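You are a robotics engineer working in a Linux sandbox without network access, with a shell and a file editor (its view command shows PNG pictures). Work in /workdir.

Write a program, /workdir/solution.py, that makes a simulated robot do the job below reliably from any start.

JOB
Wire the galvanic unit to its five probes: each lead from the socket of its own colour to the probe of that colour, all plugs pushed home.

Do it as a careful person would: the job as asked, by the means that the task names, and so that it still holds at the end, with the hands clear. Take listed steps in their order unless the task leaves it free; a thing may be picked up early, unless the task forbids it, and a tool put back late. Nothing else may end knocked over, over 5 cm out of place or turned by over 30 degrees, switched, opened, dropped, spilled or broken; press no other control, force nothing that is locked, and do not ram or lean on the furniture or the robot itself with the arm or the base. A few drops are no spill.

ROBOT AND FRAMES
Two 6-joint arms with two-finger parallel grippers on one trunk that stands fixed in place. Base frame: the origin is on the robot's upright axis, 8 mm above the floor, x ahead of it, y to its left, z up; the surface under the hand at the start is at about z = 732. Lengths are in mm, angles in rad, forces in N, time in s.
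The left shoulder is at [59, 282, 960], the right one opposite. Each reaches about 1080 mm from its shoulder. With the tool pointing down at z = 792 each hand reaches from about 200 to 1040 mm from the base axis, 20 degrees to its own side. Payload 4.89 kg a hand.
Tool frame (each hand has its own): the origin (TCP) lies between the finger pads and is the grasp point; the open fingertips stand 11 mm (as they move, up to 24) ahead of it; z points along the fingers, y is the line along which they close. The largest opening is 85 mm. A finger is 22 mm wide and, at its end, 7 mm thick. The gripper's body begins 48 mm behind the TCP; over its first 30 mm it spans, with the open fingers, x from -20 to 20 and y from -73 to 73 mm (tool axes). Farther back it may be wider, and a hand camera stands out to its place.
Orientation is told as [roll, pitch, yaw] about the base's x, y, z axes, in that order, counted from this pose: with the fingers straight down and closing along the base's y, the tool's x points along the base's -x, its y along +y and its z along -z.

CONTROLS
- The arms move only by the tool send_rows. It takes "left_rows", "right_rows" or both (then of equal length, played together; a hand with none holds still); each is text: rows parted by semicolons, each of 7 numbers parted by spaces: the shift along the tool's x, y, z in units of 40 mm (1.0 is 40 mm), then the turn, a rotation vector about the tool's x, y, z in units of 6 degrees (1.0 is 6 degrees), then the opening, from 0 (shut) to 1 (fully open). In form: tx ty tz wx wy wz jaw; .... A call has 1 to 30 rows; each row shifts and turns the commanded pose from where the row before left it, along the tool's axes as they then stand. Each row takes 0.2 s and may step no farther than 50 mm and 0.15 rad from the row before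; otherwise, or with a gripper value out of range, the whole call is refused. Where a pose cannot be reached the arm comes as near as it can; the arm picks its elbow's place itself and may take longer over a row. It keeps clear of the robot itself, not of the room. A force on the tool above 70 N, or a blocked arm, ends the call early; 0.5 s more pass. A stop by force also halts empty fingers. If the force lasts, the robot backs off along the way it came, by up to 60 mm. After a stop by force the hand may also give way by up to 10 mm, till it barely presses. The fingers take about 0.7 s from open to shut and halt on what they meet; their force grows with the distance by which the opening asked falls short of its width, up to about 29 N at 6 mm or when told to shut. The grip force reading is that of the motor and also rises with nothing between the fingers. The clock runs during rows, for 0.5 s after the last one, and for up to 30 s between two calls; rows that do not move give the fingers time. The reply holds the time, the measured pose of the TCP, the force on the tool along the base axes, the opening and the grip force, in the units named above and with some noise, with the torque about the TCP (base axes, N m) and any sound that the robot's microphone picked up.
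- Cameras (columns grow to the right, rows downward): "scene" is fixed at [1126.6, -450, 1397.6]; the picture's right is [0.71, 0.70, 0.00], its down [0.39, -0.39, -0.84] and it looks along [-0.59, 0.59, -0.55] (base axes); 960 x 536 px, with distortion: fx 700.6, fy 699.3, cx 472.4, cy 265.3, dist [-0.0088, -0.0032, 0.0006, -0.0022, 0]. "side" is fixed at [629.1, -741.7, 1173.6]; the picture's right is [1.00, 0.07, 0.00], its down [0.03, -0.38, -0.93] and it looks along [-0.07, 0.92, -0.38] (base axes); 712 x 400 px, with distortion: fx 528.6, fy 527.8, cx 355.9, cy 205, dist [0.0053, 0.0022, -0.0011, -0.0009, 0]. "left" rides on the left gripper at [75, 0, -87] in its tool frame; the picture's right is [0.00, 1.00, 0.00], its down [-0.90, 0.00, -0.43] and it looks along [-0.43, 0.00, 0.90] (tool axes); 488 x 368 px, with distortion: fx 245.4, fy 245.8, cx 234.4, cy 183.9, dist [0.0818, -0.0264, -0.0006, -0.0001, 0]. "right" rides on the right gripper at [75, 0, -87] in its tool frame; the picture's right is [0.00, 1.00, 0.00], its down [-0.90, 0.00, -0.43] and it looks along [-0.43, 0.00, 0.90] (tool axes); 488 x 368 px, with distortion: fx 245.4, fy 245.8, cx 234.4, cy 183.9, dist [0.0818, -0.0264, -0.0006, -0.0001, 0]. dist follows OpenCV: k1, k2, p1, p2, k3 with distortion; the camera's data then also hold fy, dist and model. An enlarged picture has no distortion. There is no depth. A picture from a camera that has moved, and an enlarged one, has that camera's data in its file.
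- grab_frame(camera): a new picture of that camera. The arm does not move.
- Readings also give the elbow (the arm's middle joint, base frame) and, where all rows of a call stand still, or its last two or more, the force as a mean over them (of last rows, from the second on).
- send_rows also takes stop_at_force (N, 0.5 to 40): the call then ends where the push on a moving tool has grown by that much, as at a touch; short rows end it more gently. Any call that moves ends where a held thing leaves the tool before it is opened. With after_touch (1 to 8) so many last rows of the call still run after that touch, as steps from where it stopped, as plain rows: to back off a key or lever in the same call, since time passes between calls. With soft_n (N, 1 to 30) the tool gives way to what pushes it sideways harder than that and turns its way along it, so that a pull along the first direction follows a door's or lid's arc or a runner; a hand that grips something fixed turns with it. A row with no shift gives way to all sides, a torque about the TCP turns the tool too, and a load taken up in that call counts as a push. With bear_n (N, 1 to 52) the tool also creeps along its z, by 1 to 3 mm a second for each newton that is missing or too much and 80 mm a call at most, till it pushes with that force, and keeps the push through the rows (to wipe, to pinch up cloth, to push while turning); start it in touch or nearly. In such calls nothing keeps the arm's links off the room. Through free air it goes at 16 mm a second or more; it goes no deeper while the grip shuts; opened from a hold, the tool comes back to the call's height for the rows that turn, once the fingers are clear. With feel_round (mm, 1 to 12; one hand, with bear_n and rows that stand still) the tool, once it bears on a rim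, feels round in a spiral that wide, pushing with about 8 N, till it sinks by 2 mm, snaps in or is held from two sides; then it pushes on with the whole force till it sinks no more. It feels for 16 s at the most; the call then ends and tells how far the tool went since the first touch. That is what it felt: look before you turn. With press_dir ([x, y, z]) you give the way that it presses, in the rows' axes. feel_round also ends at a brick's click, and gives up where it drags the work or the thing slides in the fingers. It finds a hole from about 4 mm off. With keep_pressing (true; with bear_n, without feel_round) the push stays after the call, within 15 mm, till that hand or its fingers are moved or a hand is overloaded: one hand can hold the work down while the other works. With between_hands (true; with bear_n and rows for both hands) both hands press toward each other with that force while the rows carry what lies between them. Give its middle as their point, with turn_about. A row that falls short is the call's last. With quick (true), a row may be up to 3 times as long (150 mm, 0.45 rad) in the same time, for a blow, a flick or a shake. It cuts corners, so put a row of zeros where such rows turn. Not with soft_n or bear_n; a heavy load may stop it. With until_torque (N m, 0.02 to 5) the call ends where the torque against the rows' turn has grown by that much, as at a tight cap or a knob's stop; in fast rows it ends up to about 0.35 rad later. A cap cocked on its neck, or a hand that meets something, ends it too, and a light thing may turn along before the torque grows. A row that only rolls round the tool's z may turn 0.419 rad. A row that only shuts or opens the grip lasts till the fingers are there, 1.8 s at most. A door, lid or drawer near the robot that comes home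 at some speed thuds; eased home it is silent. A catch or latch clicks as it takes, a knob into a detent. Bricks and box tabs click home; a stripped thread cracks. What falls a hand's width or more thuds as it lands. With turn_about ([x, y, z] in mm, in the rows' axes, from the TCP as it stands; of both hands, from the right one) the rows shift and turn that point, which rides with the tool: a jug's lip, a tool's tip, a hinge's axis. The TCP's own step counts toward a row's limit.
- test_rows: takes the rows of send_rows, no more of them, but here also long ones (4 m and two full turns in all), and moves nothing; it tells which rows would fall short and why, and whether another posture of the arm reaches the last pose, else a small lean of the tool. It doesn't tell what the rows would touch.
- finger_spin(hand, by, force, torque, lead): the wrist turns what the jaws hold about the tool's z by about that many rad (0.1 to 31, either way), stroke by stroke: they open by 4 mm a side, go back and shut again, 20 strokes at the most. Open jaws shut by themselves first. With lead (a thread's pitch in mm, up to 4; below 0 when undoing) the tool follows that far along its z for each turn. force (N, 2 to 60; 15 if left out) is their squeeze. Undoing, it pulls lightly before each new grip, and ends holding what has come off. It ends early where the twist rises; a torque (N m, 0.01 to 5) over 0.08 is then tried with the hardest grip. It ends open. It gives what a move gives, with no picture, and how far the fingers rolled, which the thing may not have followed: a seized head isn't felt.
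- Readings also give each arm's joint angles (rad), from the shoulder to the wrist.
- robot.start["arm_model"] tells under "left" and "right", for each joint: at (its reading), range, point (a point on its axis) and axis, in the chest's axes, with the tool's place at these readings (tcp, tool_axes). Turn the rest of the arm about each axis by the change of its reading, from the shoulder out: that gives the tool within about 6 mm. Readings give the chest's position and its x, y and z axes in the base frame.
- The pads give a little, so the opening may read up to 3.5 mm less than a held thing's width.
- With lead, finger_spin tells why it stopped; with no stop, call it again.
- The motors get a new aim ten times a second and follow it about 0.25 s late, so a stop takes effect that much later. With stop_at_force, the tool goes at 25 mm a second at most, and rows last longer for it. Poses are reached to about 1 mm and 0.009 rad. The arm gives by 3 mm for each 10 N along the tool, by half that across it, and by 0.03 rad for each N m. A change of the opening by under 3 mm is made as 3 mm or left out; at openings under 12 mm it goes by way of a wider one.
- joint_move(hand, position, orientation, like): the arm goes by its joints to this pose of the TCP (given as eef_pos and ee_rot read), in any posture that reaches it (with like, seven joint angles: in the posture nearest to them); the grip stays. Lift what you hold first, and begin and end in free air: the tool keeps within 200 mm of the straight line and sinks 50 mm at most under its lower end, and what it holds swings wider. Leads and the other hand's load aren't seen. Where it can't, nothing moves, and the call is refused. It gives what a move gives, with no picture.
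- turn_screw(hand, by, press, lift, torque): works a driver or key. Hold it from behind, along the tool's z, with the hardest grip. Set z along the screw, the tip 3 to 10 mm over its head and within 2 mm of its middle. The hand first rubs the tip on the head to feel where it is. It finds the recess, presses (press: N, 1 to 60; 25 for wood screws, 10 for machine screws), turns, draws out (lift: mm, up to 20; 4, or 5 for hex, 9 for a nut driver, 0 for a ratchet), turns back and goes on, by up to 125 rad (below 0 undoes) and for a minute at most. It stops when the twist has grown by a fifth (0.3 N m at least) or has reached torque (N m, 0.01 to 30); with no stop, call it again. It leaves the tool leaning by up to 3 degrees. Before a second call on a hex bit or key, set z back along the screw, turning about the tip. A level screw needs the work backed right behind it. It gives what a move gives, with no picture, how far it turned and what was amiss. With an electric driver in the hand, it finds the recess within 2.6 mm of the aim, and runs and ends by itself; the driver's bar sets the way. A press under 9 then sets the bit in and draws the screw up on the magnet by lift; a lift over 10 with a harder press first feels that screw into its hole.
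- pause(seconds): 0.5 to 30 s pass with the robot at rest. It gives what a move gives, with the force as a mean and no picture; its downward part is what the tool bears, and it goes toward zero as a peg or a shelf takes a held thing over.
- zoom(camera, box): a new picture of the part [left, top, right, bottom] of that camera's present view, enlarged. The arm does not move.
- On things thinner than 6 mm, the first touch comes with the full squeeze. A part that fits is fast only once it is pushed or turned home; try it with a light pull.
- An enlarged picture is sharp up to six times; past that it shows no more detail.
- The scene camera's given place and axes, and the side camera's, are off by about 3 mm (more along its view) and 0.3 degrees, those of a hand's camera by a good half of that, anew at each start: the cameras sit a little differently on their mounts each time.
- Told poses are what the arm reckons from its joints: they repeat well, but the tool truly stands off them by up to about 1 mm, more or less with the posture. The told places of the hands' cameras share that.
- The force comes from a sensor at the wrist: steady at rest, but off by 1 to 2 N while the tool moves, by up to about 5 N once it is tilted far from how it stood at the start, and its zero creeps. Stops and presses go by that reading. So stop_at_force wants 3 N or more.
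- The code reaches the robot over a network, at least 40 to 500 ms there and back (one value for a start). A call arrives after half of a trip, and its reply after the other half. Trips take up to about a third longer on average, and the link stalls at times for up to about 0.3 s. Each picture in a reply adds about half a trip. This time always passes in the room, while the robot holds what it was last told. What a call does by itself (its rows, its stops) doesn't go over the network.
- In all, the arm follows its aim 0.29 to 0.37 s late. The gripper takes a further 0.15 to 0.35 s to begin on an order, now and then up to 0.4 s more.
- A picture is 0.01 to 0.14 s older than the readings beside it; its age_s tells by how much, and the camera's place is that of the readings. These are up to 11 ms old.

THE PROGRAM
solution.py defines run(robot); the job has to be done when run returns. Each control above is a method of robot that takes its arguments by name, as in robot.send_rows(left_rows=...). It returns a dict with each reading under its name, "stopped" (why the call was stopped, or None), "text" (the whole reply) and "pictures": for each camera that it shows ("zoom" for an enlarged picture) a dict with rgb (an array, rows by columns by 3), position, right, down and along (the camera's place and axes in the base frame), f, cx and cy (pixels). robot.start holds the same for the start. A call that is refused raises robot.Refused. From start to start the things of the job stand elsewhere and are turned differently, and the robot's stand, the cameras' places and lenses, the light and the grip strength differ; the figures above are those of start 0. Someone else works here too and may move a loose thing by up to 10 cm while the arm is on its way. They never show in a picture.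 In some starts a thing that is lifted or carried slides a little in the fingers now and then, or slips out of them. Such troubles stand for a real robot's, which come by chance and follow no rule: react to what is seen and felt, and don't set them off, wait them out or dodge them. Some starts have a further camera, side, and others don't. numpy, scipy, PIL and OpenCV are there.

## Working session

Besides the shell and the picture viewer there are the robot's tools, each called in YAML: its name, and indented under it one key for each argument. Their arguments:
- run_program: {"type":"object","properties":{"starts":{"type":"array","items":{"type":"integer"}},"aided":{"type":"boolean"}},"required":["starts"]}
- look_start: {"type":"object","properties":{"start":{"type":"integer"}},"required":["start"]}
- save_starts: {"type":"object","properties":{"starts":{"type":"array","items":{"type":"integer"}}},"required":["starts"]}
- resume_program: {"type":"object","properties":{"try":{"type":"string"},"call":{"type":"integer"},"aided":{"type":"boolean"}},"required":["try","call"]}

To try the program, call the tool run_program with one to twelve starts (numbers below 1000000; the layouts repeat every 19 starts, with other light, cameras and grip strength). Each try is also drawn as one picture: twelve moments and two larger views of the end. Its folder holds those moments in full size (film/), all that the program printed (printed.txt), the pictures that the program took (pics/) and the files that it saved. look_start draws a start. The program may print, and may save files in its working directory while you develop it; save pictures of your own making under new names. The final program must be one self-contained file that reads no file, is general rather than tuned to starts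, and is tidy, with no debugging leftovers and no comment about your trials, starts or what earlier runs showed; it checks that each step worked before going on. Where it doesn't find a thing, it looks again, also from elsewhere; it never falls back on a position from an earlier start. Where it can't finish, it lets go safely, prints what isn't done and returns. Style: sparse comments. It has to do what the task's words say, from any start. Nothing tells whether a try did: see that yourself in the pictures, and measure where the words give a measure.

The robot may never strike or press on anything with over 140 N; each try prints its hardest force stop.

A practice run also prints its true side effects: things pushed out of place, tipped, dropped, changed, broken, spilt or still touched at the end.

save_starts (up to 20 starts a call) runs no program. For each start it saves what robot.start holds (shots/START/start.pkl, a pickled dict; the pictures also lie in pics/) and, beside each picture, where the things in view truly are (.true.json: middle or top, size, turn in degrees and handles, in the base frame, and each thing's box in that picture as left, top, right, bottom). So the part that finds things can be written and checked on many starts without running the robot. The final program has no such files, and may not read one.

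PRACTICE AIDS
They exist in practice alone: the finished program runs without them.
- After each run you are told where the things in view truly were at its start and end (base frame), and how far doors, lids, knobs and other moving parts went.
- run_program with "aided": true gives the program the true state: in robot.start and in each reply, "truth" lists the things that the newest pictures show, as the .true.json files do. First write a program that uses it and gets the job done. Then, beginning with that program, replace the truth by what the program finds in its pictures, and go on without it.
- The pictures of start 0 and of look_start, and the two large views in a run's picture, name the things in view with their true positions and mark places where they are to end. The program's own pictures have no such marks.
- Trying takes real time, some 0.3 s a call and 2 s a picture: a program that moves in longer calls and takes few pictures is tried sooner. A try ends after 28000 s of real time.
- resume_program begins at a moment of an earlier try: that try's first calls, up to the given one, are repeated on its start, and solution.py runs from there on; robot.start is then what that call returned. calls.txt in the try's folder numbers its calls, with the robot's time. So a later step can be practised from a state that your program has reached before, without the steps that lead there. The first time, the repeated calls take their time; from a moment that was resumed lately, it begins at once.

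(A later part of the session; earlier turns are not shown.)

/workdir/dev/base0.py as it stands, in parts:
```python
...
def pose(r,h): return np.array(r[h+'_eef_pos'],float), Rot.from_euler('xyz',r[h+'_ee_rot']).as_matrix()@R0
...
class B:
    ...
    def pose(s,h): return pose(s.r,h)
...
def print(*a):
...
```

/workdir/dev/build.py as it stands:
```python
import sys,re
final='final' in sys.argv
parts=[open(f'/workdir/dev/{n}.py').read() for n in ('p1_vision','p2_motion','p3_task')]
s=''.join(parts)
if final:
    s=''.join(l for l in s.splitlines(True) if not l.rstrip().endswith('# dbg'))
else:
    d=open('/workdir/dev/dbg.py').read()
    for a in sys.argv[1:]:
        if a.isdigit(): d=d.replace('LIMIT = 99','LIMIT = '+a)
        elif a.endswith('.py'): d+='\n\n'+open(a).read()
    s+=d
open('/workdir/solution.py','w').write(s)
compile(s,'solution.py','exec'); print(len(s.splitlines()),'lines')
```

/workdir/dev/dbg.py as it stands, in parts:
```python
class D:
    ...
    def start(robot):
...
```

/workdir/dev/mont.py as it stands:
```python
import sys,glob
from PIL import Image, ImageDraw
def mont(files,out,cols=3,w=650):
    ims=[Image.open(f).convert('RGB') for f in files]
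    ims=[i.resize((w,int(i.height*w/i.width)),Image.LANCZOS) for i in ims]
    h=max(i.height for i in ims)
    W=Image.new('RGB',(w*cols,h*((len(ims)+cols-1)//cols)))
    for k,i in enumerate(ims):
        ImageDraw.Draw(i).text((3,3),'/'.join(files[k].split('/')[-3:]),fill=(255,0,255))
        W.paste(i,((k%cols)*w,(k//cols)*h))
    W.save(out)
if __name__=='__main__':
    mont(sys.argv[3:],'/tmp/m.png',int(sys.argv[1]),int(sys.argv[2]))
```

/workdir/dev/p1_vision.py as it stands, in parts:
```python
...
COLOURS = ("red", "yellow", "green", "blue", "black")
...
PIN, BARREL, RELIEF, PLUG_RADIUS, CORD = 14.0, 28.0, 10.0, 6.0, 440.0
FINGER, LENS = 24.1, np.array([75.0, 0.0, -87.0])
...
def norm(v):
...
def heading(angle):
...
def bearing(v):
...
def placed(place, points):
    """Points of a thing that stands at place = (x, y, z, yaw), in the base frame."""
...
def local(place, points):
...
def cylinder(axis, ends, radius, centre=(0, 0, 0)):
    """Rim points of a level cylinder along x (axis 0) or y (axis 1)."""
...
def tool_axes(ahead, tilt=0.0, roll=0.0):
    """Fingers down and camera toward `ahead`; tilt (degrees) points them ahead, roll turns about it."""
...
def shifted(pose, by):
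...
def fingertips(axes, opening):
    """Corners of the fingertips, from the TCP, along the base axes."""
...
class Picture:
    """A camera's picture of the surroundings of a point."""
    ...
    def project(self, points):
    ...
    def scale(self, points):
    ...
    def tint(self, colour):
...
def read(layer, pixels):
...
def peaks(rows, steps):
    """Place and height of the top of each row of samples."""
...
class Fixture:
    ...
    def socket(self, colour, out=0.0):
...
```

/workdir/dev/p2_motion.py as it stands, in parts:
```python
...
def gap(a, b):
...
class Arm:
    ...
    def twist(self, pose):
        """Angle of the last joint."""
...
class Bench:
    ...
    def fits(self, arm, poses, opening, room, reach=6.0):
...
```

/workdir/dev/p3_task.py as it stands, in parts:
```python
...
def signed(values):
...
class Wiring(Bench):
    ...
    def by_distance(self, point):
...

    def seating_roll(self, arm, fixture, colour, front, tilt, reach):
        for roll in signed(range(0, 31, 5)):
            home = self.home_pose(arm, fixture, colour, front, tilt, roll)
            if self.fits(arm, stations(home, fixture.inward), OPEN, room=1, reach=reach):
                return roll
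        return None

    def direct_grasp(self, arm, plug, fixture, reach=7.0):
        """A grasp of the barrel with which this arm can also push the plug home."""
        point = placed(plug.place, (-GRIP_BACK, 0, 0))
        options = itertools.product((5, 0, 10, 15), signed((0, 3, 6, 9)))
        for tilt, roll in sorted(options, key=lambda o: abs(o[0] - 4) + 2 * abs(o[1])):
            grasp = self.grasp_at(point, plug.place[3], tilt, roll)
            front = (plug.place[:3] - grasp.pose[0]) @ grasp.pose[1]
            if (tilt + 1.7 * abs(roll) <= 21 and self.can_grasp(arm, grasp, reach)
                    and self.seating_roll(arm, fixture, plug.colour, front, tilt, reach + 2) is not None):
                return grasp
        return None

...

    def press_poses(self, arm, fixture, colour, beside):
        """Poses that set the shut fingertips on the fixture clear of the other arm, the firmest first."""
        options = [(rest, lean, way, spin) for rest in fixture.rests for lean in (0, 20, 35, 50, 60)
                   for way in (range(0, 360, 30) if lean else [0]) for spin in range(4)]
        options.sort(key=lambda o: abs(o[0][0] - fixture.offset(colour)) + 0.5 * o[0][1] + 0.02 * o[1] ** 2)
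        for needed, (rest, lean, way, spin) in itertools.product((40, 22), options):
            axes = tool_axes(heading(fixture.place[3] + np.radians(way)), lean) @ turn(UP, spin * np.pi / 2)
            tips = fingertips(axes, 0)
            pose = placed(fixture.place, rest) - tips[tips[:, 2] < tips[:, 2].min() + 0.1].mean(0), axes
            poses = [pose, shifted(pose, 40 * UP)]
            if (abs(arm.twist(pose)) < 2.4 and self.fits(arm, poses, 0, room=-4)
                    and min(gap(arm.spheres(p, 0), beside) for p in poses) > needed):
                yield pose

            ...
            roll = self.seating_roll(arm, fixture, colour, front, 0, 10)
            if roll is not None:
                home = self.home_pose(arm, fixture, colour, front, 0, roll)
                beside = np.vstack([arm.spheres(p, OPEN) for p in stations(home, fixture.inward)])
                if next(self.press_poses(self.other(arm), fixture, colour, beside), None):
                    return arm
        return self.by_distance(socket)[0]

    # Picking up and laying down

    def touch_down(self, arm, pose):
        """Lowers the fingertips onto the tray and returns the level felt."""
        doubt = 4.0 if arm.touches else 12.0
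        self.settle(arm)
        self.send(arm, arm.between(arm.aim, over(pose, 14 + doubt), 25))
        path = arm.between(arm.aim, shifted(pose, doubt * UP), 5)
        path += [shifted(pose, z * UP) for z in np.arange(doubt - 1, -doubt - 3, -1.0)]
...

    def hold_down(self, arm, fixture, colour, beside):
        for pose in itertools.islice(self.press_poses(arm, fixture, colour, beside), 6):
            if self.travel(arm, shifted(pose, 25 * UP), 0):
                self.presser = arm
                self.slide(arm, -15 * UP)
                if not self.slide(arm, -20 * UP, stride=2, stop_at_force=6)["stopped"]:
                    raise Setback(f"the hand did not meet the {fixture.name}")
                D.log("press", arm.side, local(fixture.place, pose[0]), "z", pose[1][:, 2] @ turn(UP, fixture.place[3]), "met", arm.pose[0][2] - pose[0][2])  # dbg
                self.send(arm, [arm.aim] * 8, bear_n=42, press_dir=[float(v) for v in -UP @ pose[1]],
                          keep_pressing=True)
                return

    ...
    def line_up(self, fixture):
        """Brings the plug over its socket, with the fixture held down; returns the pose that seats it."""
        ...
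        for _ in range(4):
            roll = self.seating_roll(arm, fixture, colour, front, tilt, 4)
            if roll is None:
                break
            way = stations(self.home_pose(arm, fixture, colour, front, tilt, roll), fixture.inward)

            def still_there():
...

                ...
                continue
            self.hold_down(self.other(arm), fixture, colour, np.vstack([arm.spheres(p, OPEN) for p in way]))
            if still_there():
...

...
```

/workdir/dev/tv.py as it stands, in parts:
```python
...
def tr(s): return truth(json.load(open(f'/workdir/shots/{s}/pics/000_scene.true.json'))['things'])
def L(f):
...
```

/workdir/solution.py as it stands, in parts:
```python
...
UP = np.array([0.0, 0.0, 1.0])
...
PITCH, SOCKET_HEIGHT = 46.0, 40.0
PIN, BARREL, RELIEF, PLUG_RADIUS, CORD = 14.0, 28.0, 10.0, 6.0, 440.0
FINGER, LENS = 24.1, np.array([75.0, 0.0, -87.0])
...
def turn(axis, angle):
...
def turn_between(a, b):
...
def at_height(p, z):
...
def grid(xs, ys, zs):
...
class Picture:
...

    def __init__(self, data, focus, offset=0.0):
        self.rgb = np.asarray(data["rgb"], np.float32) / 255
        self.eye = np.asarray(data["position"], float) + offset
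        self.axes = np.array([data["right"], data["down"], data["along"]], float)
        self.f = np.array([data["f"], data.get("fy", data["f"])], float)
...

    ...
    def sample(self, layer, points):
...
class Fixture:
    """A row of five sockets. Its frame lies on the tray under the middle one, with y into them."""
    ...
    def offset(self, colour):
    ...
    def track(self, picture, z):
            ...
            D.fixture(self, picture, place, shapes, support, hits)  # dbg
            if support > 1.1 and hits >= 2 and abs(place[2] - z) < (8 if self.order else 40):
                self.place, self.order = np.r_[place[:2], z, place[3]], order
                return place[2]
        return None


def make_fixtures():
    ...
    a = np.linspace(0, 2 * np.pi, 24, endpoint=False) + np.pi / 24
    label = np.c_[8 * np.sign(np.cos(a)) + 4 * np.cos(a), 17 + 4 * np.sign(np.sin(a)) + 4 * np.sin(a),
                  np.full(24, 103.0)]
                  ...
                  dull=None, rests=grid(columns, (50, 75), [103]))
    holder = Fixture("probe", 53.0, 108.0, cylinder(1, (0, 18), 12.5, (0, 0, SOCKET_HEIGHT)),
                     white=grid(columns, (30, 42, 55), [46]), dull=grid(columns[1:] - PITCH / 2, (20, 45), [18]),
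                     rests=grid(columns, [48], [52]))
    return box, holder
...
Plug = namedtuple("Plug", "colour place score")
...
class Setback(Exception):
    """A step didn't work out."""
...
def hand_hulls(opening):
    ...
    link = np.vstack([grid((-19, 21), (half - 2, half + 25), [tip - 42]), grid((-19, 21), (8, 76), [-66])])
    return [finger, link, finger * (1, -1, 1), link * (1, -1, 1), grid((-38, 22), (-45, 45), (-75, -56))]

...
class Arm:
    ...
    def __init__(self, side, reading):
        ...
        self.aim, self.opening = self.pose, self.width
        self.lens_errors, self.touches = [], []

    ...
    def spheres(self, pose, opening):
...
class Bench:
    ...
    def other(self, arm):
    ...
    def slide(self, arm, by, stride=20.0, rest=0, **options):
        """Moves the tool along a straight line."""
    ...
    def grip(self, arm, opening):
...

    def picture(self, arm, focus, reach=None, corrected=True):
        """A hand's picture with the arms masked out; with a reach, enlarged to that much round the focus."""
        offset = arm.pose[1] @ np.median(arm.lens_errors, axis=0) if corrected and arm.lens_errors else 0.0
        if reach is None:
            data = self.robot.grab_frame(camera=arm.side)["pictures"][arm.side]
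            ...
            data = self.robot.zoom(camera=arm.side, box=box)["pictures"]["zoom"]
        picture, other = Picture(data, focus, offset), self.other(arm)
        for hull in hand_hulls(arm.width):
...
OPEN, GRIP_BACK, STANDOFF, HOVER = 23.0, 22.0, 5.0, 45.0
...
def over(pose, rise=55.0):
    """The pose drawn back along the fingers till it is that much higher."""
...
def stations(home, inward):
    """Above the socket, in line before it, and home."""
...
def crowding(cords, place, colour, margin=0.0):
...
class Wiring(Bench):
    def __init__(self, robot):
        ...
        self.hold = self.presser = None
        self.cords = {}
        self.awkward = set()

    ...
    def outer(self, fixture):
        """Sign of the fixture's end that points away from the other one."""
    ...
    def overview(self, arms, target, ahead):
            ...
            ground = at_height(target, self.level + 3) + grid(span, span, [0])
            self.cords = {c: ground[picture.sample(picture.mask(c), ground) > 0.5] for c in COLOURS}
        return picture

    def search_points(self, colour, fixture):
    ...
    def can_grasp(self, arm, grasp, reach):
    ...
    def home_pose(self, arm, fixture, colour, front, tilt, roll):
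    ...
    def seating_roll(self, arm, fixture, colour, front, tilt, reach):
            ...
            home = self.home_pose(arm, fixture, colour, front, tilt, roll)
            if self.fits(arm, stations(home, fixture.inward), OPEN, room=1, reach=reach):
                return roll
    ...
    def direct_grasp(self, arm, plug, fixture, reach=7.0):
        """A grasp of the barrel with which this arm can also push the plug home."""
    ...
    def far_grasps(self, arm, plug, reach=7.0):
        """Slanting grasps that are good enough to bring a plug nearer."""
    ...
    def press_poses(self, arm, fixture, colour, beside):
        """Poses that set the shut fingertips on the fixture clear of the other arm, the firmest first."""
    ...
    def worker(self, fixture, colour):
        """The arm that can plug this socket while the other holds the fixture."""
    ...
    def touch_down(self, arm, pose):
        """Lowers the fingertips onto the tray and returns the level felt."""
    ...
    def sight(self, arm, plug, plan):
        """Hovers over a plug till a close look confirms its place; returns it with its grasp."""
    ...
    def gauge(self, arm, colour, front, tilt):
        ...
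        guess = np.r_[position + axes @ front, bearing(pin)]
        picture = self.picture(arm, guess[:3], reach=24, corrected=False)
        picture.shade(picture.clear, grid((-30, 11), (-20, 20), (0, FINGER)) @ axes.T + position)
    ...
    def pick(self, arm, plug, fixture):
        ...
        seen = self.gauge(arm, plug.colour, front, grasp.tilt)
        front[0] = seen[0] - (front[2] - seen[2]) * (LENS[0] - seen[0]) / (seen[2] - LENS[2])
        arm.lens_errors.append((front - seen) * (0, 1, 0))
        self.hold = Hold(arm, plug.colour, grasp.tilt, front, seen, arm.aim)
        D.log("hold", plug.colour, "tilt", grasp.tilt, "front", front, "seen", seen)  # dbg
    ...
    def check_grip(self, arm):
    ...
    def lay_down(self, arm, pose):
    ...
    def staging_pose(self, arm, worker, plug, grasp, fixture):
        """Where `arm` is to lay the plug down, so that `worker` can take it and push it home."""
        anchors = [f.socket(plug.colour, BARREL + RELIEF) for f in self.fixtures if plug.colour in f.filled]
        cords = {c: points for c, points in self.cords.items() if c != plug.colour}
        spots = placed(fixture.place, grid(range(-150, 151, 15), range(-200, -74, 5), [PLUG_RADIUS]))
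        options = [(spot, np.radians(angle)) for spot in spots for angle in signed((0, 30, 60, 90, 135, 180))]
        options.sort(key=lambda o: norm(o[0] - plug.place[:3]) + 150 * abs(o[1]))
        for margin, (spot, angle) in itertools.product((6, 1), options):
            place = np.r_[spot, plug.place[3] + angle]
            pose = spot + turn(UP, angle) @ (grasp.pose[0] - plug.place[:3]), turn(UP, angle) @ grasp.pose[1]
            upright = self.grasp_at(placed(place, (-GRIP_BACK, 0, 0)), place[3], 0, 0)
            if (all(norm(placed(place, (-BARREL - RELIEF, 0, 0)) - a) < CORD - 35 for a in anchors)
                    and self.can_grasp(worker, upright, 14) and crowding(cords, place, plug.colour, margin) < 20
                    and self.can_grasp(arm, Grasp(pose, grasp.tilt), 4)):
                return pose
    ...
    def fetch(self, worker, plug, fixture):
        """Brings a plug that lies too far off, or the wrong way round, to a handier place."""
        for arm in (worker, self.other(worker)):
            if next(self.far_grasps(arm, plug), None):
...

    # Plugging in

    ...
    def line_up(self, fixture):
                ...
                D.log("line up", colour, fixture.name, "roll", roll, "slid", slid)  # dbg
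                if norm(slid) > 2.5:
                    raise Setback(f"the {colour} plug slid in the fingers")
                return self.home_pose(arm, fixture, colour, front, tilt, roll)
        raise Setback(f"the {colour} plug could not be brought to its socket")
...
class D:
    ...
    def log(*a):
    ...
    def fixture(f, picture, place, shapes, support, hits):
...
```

View /workdir/runs/007_start0/film.png

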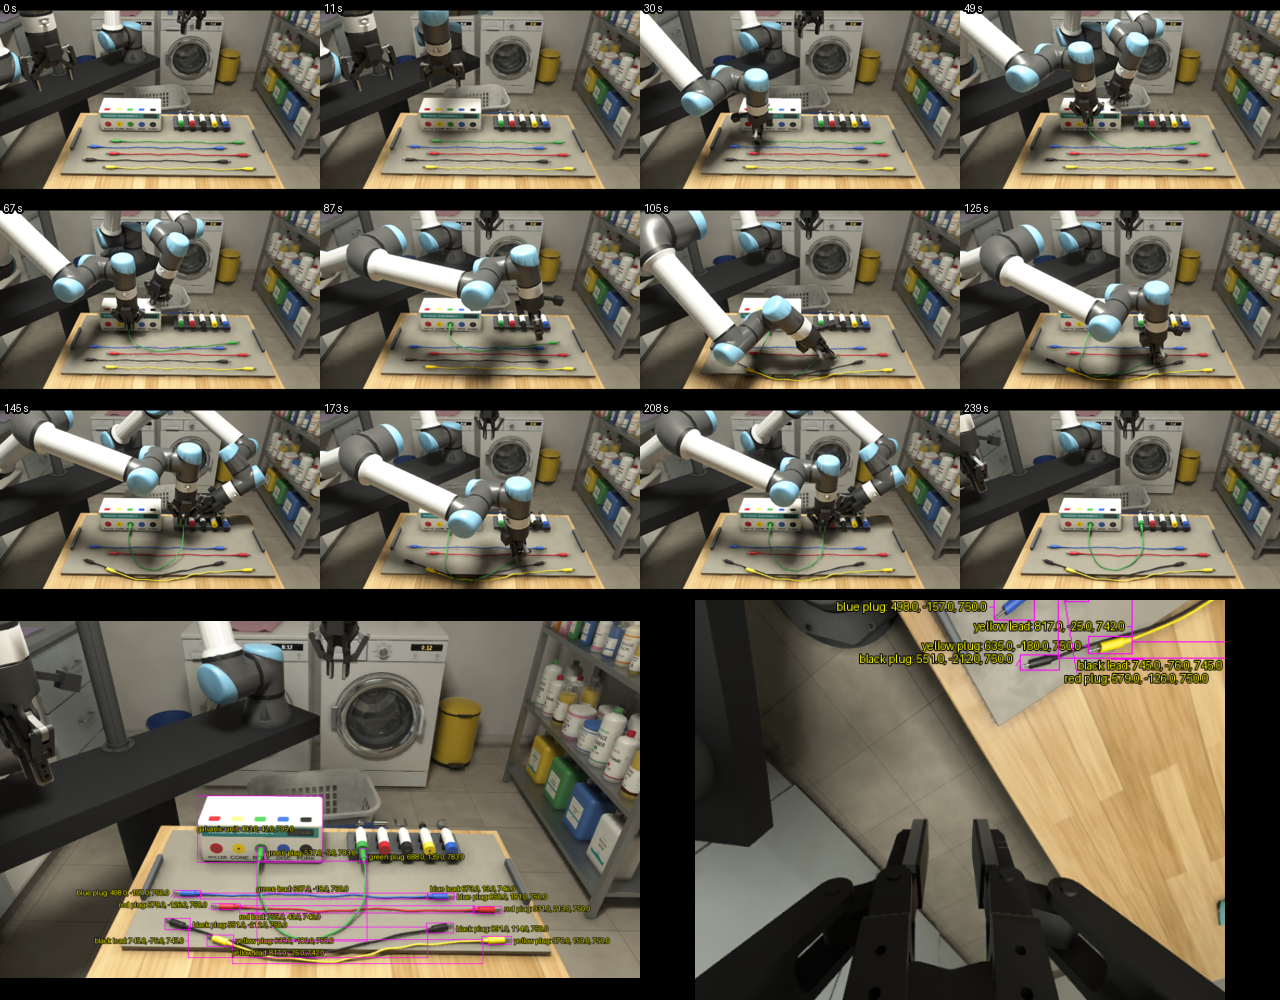

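```bash
cd /workdir && python3 dev/mont.py 3 660 runs/007_start0/d0{01,05,06,07,09,19}*.jpg
```

```text
(no output)
```

View /tmp/m.png

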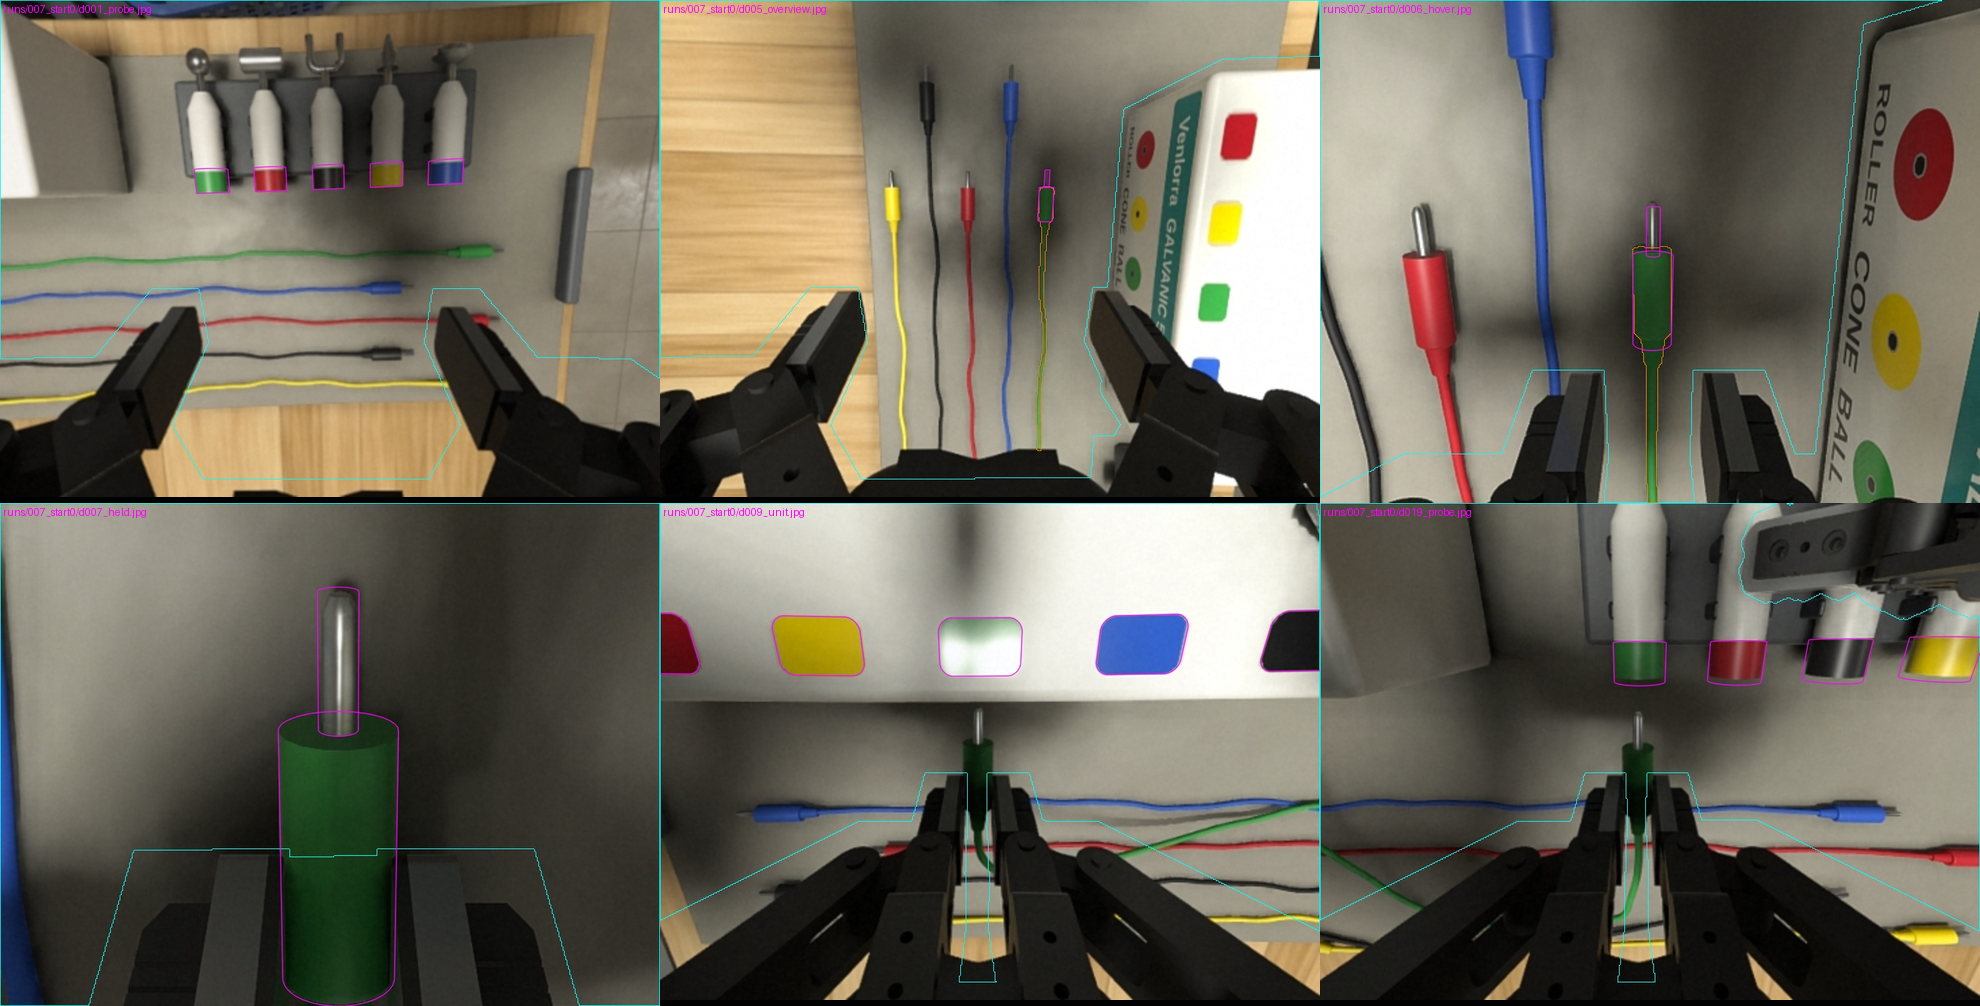

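```bash
cd /workdir && cat > dev/cal.py <<'EOF'
from tv import *
import glob
np.set_printoptions(precision=2,suppress=True)
def fit(P,place,make,par,spans=(4,3,2,1.5,1.5)):
    par=np.array(par,float); place=np.array(place,float)
    for span in spans:
        E=[]
        for k,(colour,shape) in enumerate(make(par)):
            ext=np.c_[shape,np.eye(len(shape))]
            pix=P.project(placed(place,shape)); hull=cv2.convexHull(pix.astype(np.float32),returnPoints=False)[:,0]; hull=np.r_[hull,hull[0]]
            e=np.diff(pix[hull],axis=0); l=np.linalg.norm(e,axis=1)+1e-9; arc=np.r_[0,np.cumsum(l)]; st=(np.arange(56)+.5)/56*arc[-1]; j=np.searchsorted(arc,st)-1; sh=((st-arc[j])/l[j])[:,None]
            n=e[j][:,::-1]*[1,-1]/l[j][:,None]; n*=np.sign(((pix[hull[j]]-pix.mean(0))*n).sum(1))[:,None]
            W=(ext[hull[j]]*(1-sh)+ext[hull[j+1]]*sh)[:,3:]
            px=P.project(placed(place,W@shape)); sc=P.scale(placed(place,shape.mean(0)))
            steps=np.arange(-span*sc-1.5,span*sc+1.6,.5); lines=px[:,None]+n[:,None]*steps[:,None]
            off,s=peaks(-gaussian_filter1d(read(P.tint(colour),lines),1.6,order=1,mode='nearest'),steps); g=(read(P.clear,lines).min(1)>.99)&(s>.008)
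            E.append((W[g],n[g]/sc,(px+n*off[:,None])[g]))
        def res(x):
            pl=np.r_[x[0],x[1],place[2],x[2]]
            return np.concatenate([((P.project(placed(pl,W@s))-t)*n).sum(1) for (W,n,t),(c,s) in zip(E,make(x[3:]))])
        r=least_squares(res,np.r_[place[[0,1,3]],par],loss='cauchy',f_scale=.15*span,x_scale='jac')
        place[[0,1,3]]=r.x[:3]; par=r.x[3:]
    return place,par,(abs(r.fun)<.6).sum()/56
a=np.linspace(0,2*np.pi,24,endpoint=False)+np.pi/24
mu=lambda p:[(c,np.c_[(p[1]/2-4)*np.sign(np.cos(a))+4*np.cos(a)+(k-2)*p[0],17+(p[2]/2-4)*np.sign(np.sin(a))+4*np.sin(a),np.full(24,103.)]) for k,c in enumerate(COLOURS)]
mh=lambda p:[(c,cylinder(1,(0,p[2]),p[1],((k-2)*p[0],0,40))) for k,c in enumerate('green red black yellow blue'.split()) if c!='black']
if __name__=='__main__':
  U=[];H=[]
  for s in range(20):
    d=pickle.load(open(f'shots/{s}/start.pkl','rb')); O,u,v,pl=tr(s)
    for n in('left','right'):
        P=Picture(d['pictures'][n],O)
        for C,m,p0,out,th in((O-300*u-53*v,mu,[46,24,16],U,3.3),(O-54*v,mh,[46,12,17],H,2.2)):
            try: place,par,sup=fit(P,np.r_[C,bearing(u)],m,p0)
            except Exception as e: continue
            if sup>th: out.append([*par,*local(np.r_[C,bearing(u)],place[:3])[:2],sup])
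  for X in(U,H): X=np.array(X); print(len(X),np.median(X,0),X.std(0))
  for f in sorted(glob.glob('runs/007_start0/pics/*t.png')):
    O,u,v,pl=tr(0); P=Picture(L(f),O); line=f[-14:]
    for C,m,p0,out,th in((O-300*u-53*v,mu,[46,24,16],U,2.3),(O-54*v,mh,[46,12,17],H,1.8)):
        try: place,par,sup=fit(P,np.r_[C,bearing(u)],m,p0)
        except Exception as e: continue
        if sup>th: print(line,'U' if out is U else 'H',par,local(np.r_[C,bearing(u)],place[:3])[:2],round(sup,2))
  B=[]
  for s in(0,6,10):
    O,u,v,pl=tr(s); names=[x['name'].split()[0] for x in json.load(open(f'shots/{s}/pics/000_scene.true.json'))['things'] if 'plug' in x['name']]
    for f in sorted(glob.glob(f'runs/004_start{s}/pics/*t.png'))[2:]:
        P=Picture(L(f),O)
        for i,(c,q) in enumerate(zip(names,pl)):
            dd=u*(1 if i%2 else -1); p0=np.r_[q[:2]+12*dd[:2],O[2]+6.1,bearing(dd)]
            try: place,par,sup=fit(P,p0,lambda p:[(c,cylinder(0,(-p[1],0),p[0]))],[5.8,27])
            except Exception as e: continue
            if sup>.7: B.append([*par,local(p0,place[:3])[0]])
  B=np.array(B); print(len(B),np.median(B,0),B.std(0))
EOF
python3 dev/cal.py
```

```text
25 [46.03 22.09 15.41  0.13 -0.7   4.32] [0.31 0.73 0.28 1.6  1.42 0.35]
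29 [46.14 10.67  9.23  2.01  1.    3.11] [0.38 0.62 5.3  2.08 1.92 0.26]
s/000_left.png U [46.55 21.34 15.37] [ 1.59 -2.47] 3.02
s/000_left.png H [46.53 11.03  7.21] [ 4.28 -2.27] 3.04
/000_right.png U [45.38 22.19 15.63] [-1.72 -0.6 ] 4.29
s/005_left.png H [46.51 11.51 15.81] [ 1.02 -2.39] 3.98
s/010_left.png U [46.4  22.81 15.67] [ 1.08 -3.72] 4.96
s/010_left.png H [47.04 11.06 15.63] [ 5.92 -3.66] 1.91
/017_right.png U [45.18 22.14 15.63] [-1.01 -1.62] 4.54
/020_right.png U [45.28 22.3  15.56] [-1.57 -1.73] 3.46
/035_right.png U [44.35 22.71 15.5 ] [0.22 0.2 ] 3.57
/043_right.png U [44.39 22.69 15.51] [0.22 0.25] 3.39
/066_right.png H [45.2  11.46 16.05] [ 1.85 -2.03] 2.32
/087_right.png H [45.09 11.45 16.03] [ 1.98 -2.11] 2.38
/102_right.png H [45.19 11.39 14.89] [-1.3   1.69] 2.61
/109_right.png H [45.54 11.2  14.92] [-0.79  1.53] 2.75
/126_right.png H [45.2  11.43 16.13] [ 1.73 -1.98] 2.38
/140_right.png H [45.64 11.19 14.94] [-0.75  1.68] 2.71
/147_right.png H [45.14 11.34 14.84] [-1.3   1.44] 2.68
42 [ 5.72 27.26 -0.53] [0.13 0.87 1.84]
```

```bash
cd /workdir && python3 dev/mont.py 4 480 runs/007_start0/d0{17,20,25,28}*.jpg
```

```text
(no output)
```

View /tmp/m.png

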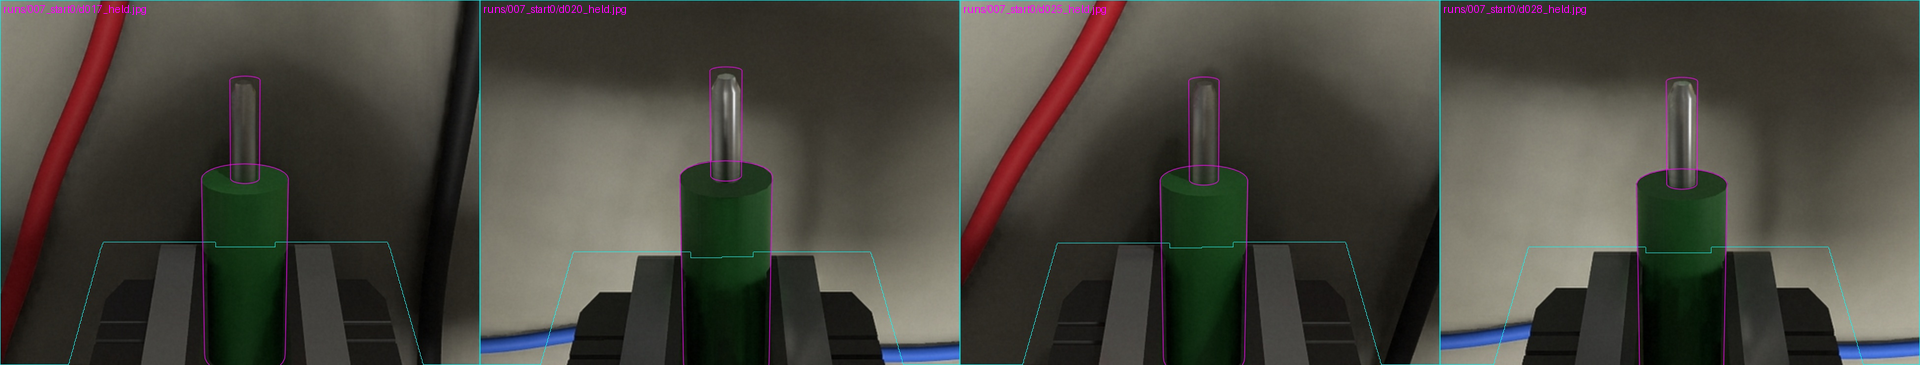

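```bash
cd /workdir && cat > dev/ed.py <<'EOF'
def ed(name,*pairs):
    f=f'/workdir/dev/{name}.py'; s=open(f).read()
    for a,b in zip(pairs[::2],pairs[1::2]):
        assert s.count(a)==1,(s.count(a),a)
        s=s.replace(a,b)
    open(f,'w').write(s)
def between(name,start,end,new):
    f=f'/workdir/dev/{name}.py'; s=open(f).read()
    a=s.index(start); b=s.index(end,a+1) if end else len(s)
    open(f,'w').write(s[:a]+new+s[b:])
EOF
cd dev && python3 - <<'EOF'
from ed import *
ed('p1_vision','= 14.0, 28.0, 10.0, 6.0, 440.0','= 14.0, 27.0, 10.0, 5.75, 440.0',
 'np.c_[8 * np.sign(np.cos(a)) + 4 * np.cos(a), 17 + 4 * np.sign(np.sin(a)) + 4 * np.sin(a),','np.c_[7.4 * np.sign(np.cos(a)) + 4 * np.cos(a), 16.7 + 3.8 * np.sign(np.sin(a)) + 4 * np.sin(a),',
 'cylinder(1, (0, 18), 12.5,','cylinder(1, (0, 15.5), 11.4,','Fixture("probe", 53.0','Fixture("probe", 52.0','grid(columns, [48], [52])','grid(columns, [48], [51.5])',
 '''(8 if self.order else 40):
                self.place, self.order = np.r_[place[:2], z, place[3]], order''','''(12 if self.order else 40):
                fingers = 0.9 * picture.axes[2] - 0.43 * picture.axes[1]
                self.place = np.r_[place[:3] + fingers * (z - place[2]) / fingers[2], place[3]]
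                self.order = order''',
 'def __init__(self, data, focus, offset=0.0):','def __init__(self, data, focus):','float) + offset\n','float)\n')
ed('p2_motion','self.lens_errors, self.touches = [], []','self.touches = []',', reach=None, corrected=True):',', reach=None):',
 '        offset = arm.pose[1] @ np.median(arm.lens_errors, axis=0) if corrected and arm.lens_errors else 0.0\n','','Picture(data, focus, offset)','Picture(data, focus)',
 '(-45, 45), (-75, -56))]','(-45, 45), (-75, -50))]')
ed('p3_task',', reach=24, corrected=False)',', reach=24)',
'''        front[0] = seen[0] - (front[2] - seen[2]) * (LENS[0] - seen[0]) / (seen[2] - LENS[2])
        arm.lens_errors.append((front - seen) * (0, 1, 0))
''','''        # Sideways, the camera's error is the same for plug and socket; the height comes from touch.
        front[:2] = seen[:2]
''',
'''                if norm(slid) > 2.5:
                    raise Setback(f"the {colour} plug slid in the fingers")
                return self.home_pose(arm, fixture, colour, front, tilt, roll)''','''                if norm(slid) > 4:
                    raise Setback(f"the {colour} plug slid in the fingers")
                return self.home_pose(arm, fixture, colour, front + slid * (1, 1, 0.6), tilt, roll)''',
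'OPEN, room=1, reach=reach):','OPEN, room=-1.5, reach=reach):',
'''for c in COLOURS}
        return picture''','''for c in COLOURS}
            self.unseen = ground[picture.sample(picture.clear, ground) < 0.5]
        return picture''','        self.cords = {}\n','        self.cords, self.unseen = {}, None\n',
'''if c != plug.colour}
''','''if c != plug.colour}
        taken = cKDTree(np.vstack([self.unseen, *cords.values()])[:, :2])
        needed = grid(np.arange(-GRIP_BACK - 6, 9, 6), [0], [0])
''',
'''        for margin, (spot, angle) in itertools.product((6, 1), options):
            place = np.r_[spot, plug.place[3] + angle]
''','''        for margin, (spot, angle) in itertools.product((26, 21, 14), options):
            place = np.r_[spot, plug.place[3] + angle]
            if taken.query(placed(place, needed)[:, :2], k=[4])[0].min() < margin:
                continue
''',
'''self.can_grasp(worker, upright, 14) and crowding(cords, place, plug.colour, margin) < 20
                    and self.can_grasp(''','''self.can_grasp(worker, upright, 14) and self.can_grasp(''')
between('p3_task','        for arm in (worker, self.other(worker)):','    # Plugging in','''        firsts = {arm: next(self.far_grasps(arm, plug), None) for arm in (worker, self.other(worker))}
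        if not any(firsts.values()):
            return False
        arm = min((a for a in firsts if firsts[a]), key=lambda a: firsts[a].pose[1][2, 2])
        self.overview([arm], placed(fixture.place, (-30 * self.outer(fixture), -160, 0)), fixture.inward)
        plug, grasp = self.sight(arm, plug, lambda p, reach: next(self.far_grasps(arm, p, reach), None))
        goal = self.staging_pose(arm, worker, plug, grasp, fixture)
        D.log("fetch", arm.side, "tilt", grasp.tilt, "by", (goal[0] - grasp.pose[0]) @ turn(UP, fixture.place[3]), np.degrees(turn_between(grasp.pose[1], goal[1])))  # dbg
        self.touch_down(arm, grasp.pose)
        self.slide(arm, 0.7 * UP)
        self.grip(arm, 0)
        self.slide(arm, over(arm.aim)[0] - arm.aim[0])
        self.check_grip(arm)
        self.lay_down(arm, goal)
        return True

''')
EOF
cd .. && python3 dev/build.py && cat > dev/tplan.py <<'EOF'
import sys,pickle,time,json; sys.path[:0]=['/workdir','/workdir/dev']
from tv import tr
from solution import *
class R: pass
def job(s):
    r=R(); r.start=pickle.load(open(f'/workdir/shots/{s}/start.pkl','rb')); O,u,v,pl=tr(s)
    j=Wiring(r); j.level=O[2]
    for f,C,o in zip(j.fixtures,(O-300*u-53*v,O-54*v),(COLOURS,('green','red','black','yellow','blue'))): f.place=np.r_[C,bearing(u)]; f.order=o
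    return j,O,u,v,pl
if __name__=='__main__':
  for s in range(19):
    j,O,u,v,pl=job(s); t=time.time(); line='%2d'%s
    for c in 'green blue red black yellow'.split():
        i='yellow black red blue green'.split().index(c); line+=' |'+c[:3]
        for k,f in enumerate(j.fixtures):
            d=u*(1 if k else -1); plug=Plug(c,np.r_[at_height(pl[2*i+k]+12*d,O[2]+5.75),bearing(d)],1.5)
            a=j.worker(f,c); g=j.direct_grasp(a,plug,f); front=np.array([22,0,18.]); roll=j.seating_roll(a,f,c,front,0,10)
            far=None if g else min([x.tilt for x in (next(j.far_grasps(b,plug),None) for b in j.arms) if x],default=99)
            p=None
            if roll is not None:
                home=j.home_pose(a,f,c,front,0,roll)
                p=next(j.press_poses(j.other(a),f,c,np.vstack([a.spheres(q,OPEN) for q in stations(home,f.inward)])),None)
            line+=' %s%-3s%-3s%-4s'%(a.side[0].upper(),'' if g else 'f%d'%far,'' if roll==0 else roll,'NONE' if p is None else '%d'%(local(f.place,p[0]+24*p[1][:,2])[0]-f.offset(c)))
            f.filled.add(c)
    print(line,'%.0fs'%(time.time()-t))
EOF
python3 dev/tplan.py
```

```text
1261 lines
 0 |gre R      82   Rf0    83   |blu R      -88  L      -87  |red R      82   L      -44  |bla R      -91  L      -86  |yel R      82   L      -87  13s
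 1 |gre R      82   Rf0    83   |blu R      -92  L      -87  |red R      82   L      -44  |bla R      -92  L      -86  |yel R      82   Lf40   -87  13s
 2 |gre R      89   L      87   |blu Lf20   -89  L      -83  |red R      87   L      87   |bla Lf40   -82  L      -83  |yel Rf30   129  L      -83  14s
 3 |gre R      82   Rf0    83   |blu R      -92  L      -87  |red R      82   L      -44  |bla R      -91  L      -86  |yel R      82   Lf30   -87  13s
 4 |gre R      82   Rf0    83   |blu R      -92  L      -87  |red R      82   L      -44  |bla R      -92  L      -86  |yel R      82   L      -87  12s
 5 |gre R      82   Rf0    83   |blu R      -91  L      -87  |red R      82   L      -44  |bla R      -91  L      -86  |yel R      82   L      -87  14s
 6 |gre R      82   Rf0    83   |blu R      -88  L      -87  |red R      82   L      -44  |bla R      -88  L      -86  |yel R      82   L      -87  14s
 7 |gre R      82   Rf0    83   |blu R      -92  L      -87  |red R      82   L      -44  |bla R      -92  L      -86  |yel R      82   Lf40   -87  13s
 8 |gre R      82   Rf10-5 42   |blu R      -88  L      -87  |red R      82   Lf30   -44  |bla R      -88  L      -86  |yel R      82   Lf40   -87  12s
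 9 |gre L      -87  L      NONE |blu L      -88  L      -134 |red R      82   L      NONE |bla L      -88  L      -86  |yel R      82   L      -88  12s
10 |gre R      82   Rf0    83   |blu R      -92  L      -87  |red R      82   L      -44  |bla R      -92  L      -86  |yel R      82   L      -87  12s
11 |gre R      82   Rf0    83   |blu R      -88  L      -87  |red R      82   L      -44  |bla R      -92  L      -86  |yel R      82   L      -87  13s
12 |gre R      82   Rf10   83   |blu R      -91  L      -87  |red R      82   Lf30   -44  |bla R      -91  Lf10   -86  |yel R      82   Lf40   -87  13s
13 |gre R      82   Rf0    83   |blu R      -92  L      -87  |red R      82   L      -44  |bla R      -92  L      -86  |yel R      82   L      -87  13s
14 |gre R      82   Rf10   83   |blu R      -91  L      -87  |red R      82   Lf30   -44  |bla R      -92  Lf20   -86  |yel R      82   Lf40   -87  14s
15 |gre R      82   Rf10   83   |blu R      -91  L      -87  |red R      82   L      -44  |bla R      -92  L      -86  |yel R      82   Lf50   -87  12s
16 |gre R      82   Rf0    83   |blu R      -91  L      -87  |red R      82   L      -44  |bla R      -91  L      -86  |yel R      82   Lf30   -87  13s
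17 |gre R      82   Rf0 -5 42   |blu R      -91  L      -87  |red R      82   L      -44  |bla R      -91  L      -86  |yel R      82   L      -87  12s
18 |gre R      82   Rf0    83   |blu R      -92  L      -87  |red R      82   L      -44  |bla R      -92  L      -86  |yel R      82   L      -87  13s
```

```bash
cd /workdir/dev && python3 - <<'EOF'
from ed import *
between('p3_task','    def seating_roll(','    def direct_grasp','''    def seating_rolls(self, arm, fixture, colour, front, tilt, reach):
        """The hand's rolls about the pin at which this arm can plug the socket, each with its way in."""
        for roll in signed(range(0, 36, 5)):
            way = stations(self.home_pose(arm, fixture, colour, front, tilt, roll), fixture.inward)
            if self.fits(arm, way, OPEN, room=-1.5, reach=reach):
                yield roll, way

''')
ed('p3_task','self.seating_roll(arm, fixture, plug.colour, front, tilt, reach + 2) is not None):','any(self.seating_rolls(arm, fixture, plug.colour, front, tilt, reach + 2))):')
between('p3_task','    def press_poses(','    # Picking up','''    def presses(self, arm, fixture, colour):
        """Poses that set the shut fingertips on the fixture, with the room they take, the firmest first."""
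        options = [(rest, lean, way, spin) for rest in fixture.rests for lean in (0, 20, 35, 50, 62)
                   for way in (range(0, 360, 20) if lean else [0]) for spin in range(4)]
        options.sort(key=lambda o: abs(o[0][0] - fixture.offset(colour)) + 0.5 * o[0][1] + 0.02 * o[1] ** 2)
        for rest, lean, way, spin in options:
            axes = tool_axes(heading(fixture.place[3] + np.radians(way)), lean) @ turn(UP, spin * np.pi / 2)
            tips = fingertips(axes, 0)
            pose = placed(fixture.place, rest) - tips[tips[:, 2] < tips[:, 2].min() + 0.1].mean(0), axes
            poses = [pose, shifted(pose, 35 * UP)]
            if abs(arm.twist(pose)) < 2.4 and self.fits(arm, poses, 0, room=-4):
                yield pose, np.vstack([arm.spheres(p, 0) for p in poses])

    def teamwork(self, arm, fixture, colour, front, tilt, reach):
        """A roll and way in for the plugging hand, and the poses in which the other can hold the fixture."""
        rolls = list(self.seating_rolls(arm, fixture, colour, front, tilt, reach))
        if not rolls:
            return None, None, []
        presses = list(self.presses(self.other(arm), fixture, colour))
        for roll, way in rolls:
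            swept = np.vstack([arm.spheres(p, OPEN) for p in way])
            gaps = [(gap(spheres, swept), pose) for pose, spheres in presses]
            poses = [pose for room, pose in sorted(gaps, key=lambda g: g[0] < 35) if room > 20]
            if len(poses) > 2:
                return roll, way, poses
        return *rolls[0], []

    def worker(self, fixture, colour):
        """The arm that can plug this socket while the other holds the fixture."""
        front = np.array([GRIP_BACK, 0, FINGER - PLUG_RADIUS])
        for arm in self.by_distance(placed(fixture.place, (90 * self.outer(fixture), -120, 0))):
            if self.teamwork(arm, fixture, colour, front, 5, 9)[2]:
                return arm
        return self.by_distance(fixture.socket(colour))[0]

''')
ed('p3_task','''    def hold_down(self, arm, fixture, colour, beside):
        for pose in itertools.islice(self.press_poses(arm, fixture, colour, beside), 6):''','''    def hold_down(self, arm, fixture, poses):
        for pose in poses[:3] + poses[3::len(poses) // 5 + 1]:''',
'''            roll = self.seating_roll(arm, fixture, colour, front, tilt, 4)
            if roll is None:
                break
            way = stations(self.home_pose(arm, fixture, colour, front, tilt, roll), fixture.inward)
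''','''            roll, way, presses = self.teamwork(arm, fixture, colour, front, tilt, 3)
            if way is None:
                break
''','fixture, colour, np.vstack([arm.spheres(p, OPEN) for p in way]))','fixture, presses)')
between('tplan','; roll=j.seating_roll','\n','; roll,way,ps=j.teamwork(a,f,c,front,5,9)')
between('tplan','            p=None',"            line+=' %s%-3s",'            p=ps[0] if ps else None\n')
ed('tplan','for s in range(19):','for s in (0,2,8,9,17):')
EOF
cd .. && python3 dev/build.py && python3 dev/tplan.py
```

```text
1269 lines
 0 |gre R      87   L   15 4    |blu R      -87  L      -42  |red R      87   L      -41  |bla R      -87  L      -42  |yel R      87   L      -42  31s
 2 |gre R      86   L      42   |blu R      42   L      -42  |red R   5  135  L      -41  |bla Rf40-15-94  L      -42  |yel Rf30   85   L      -42  25s
 8 |gre R      87   L   15 4    |blu R      -94  L      -42  |red R      87   Lf30   -41  |bla R      -87  L      -42  |yel R      87   Lf40   -42  29s
 9 |gre L      -87  L      NONE |blu L      -87  L      -134 |red L   20 2    L   20 3    |bla L      -87  L   10 -42  |yel L      -42  L      -88  19s
17 |gre R      87   L   15 4    |blu R      -94  L      -42  |red R      87   L      -41  |bla R      -94  L      -42  |yel R      87   L      -42  29s
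```

```bash
cd /workdir && cat > /tmp/a.py <<'EOF'
import sys; sys.path.insert(0,'/workdir/dev')
from tplan import *
j,O,u,v,pl=job(9); f=j.fixtures[1]; L,Rr=j.arms
ps=list(j.presses(Rr,f,'green')); print(len(ps))
for tilt in(0,5,10,15):
  for roll,way in j.seating_rolls(L,f,'green',np.array([22,0,18.]),tilt,9):
    if roll<10: continue
    sw=np.vstack([L.spheres(p,OPEN) for p in way]); g=[gap(s,sw) for p,s in ps]; k=np.argmax(g); p=ps[k][0]
    d=cdist(ps[k][1][:,:3],sw[:,:3])-ps[k][1][:,3:]-sw[:,3]; a,b=np.unravel_index(d.argmin(),d.shape)
    print(tilt,roll,round(g[k]),(np.array(g)>20).sum(),local(f.place,p[0]+24*p[1][:,2]).round(),(p[1][:,2]@turn(UP,f.place[3])).round(2),divmod(a,63),divmod(b,63))
EOF
python3 /tmp/a.py | sed 's/np.int64//g'; python3 dev/mont.py 2 900 runs/002_start0/pics/00{2,4}_zoom.png
```

```text
3
0 10 -26 0 [-84.  51.  57.] [ 0.5  0.2 -0.8] ((0), (34)) ((0), (34))
0 15 -17 0 [-84.  51.  57.] [ 0.5  0.2 -0.8] ((0), (34)) ((0), (34))
0 20 -11 0 [-42.  48.  56.] [ 0.8  0.  -0.6] ((1), (17)) ((1), (34))
0 25 -2 0 [-42.  48.  56.] [ 0.8  0.  -0.6] ((1), (17)) ((1), (34))
0 30 6 0 [-42.  48.  56.] [ 0.8  0.  -0.6] ((1), (16)) ((1), (34))
0 35 9 0 [-42.  48.  56.] [ 0.8  0.  -0.6] ((1), (7)) ((1), (34))
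5 10 -19 0 [-84.  51.  57.] [ 0.5  0.2 -0.8] ((0), (34)) ((0), (34))
5 15 -14 0 [-84.  51.  57.] [ 0.5  0.2 -0.8] ((0), (19)) ((2), (23))
5 20 -9 0 [-42.  48.  56.] [ 0.8  0.  -0.6] ((1), (17)) ((2), (34))
5 25 0 0 [-42.  48.  56.] [ 0.8  0.  -0.6] ((1), (17)) ((2), (34))
5 30 10 0 [-42.  48.  56.] [ 0.8  0.  -0.6] ((1), (17)) ((2), (34))
5 35 14 0 [-42.  48.  56.] [ 0.8  0.  -0.6] ((1), (4)) ((2), (34))
10 10 -10 0 [-84.  51.  57.] [ 0.5  0.2 -0.8] ((0), (34)) ((0), (34))
10 15 -8 0 [-84.  51.  57.] [ 0.5  0.2 -0.8] ((0), (19)) ((2), (23))
10 20 -6 0 [-84.  51.  57.] [ 0.5  0.2 -0.8] ((0), (19)) ((2), (23))
10 25 2 0 [-42.  48.  56.] [ 0.8  0.  -0.6] ((1), (17)) ((2), (34))
10 30 11 0 [-42.  48.  56.] [ 0.8  0.  -0.6] ((1), (17)) ((2), (34))
10 35 18 0 [-42.  48.  56.] [ 0.8  0.  -0.6] ((1), (4)) ((2), (34))
15 10 1 0 [-84.  51.  57.] [ 0.5  0.2 -0.8] ((0), (34)) ((0), (34))
15 15 -1 0 [-84.  51.  57.] [ 0.5  0.2 -0.8] ((0), (19)) ((2), (23))
15 20 -1 0 [-84.  51.  57.] [ 0.5  0.2 -0.8] ((0), (19)) ((2), (23))
15 25 6 0 [-42.  48.  56.] [ 0.8  0.  -0.6] ((1), (17)) ((2), (34))
15 30 15 0 [-42.  48.  56.] [ 0.8  0.  -0.6] ((1), (17)) ((2), (34))
15 35 23 1 [-42.  48.  56.] [ 0.8  0.  -0.6] ((1), (4)) ((2), (34))
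```

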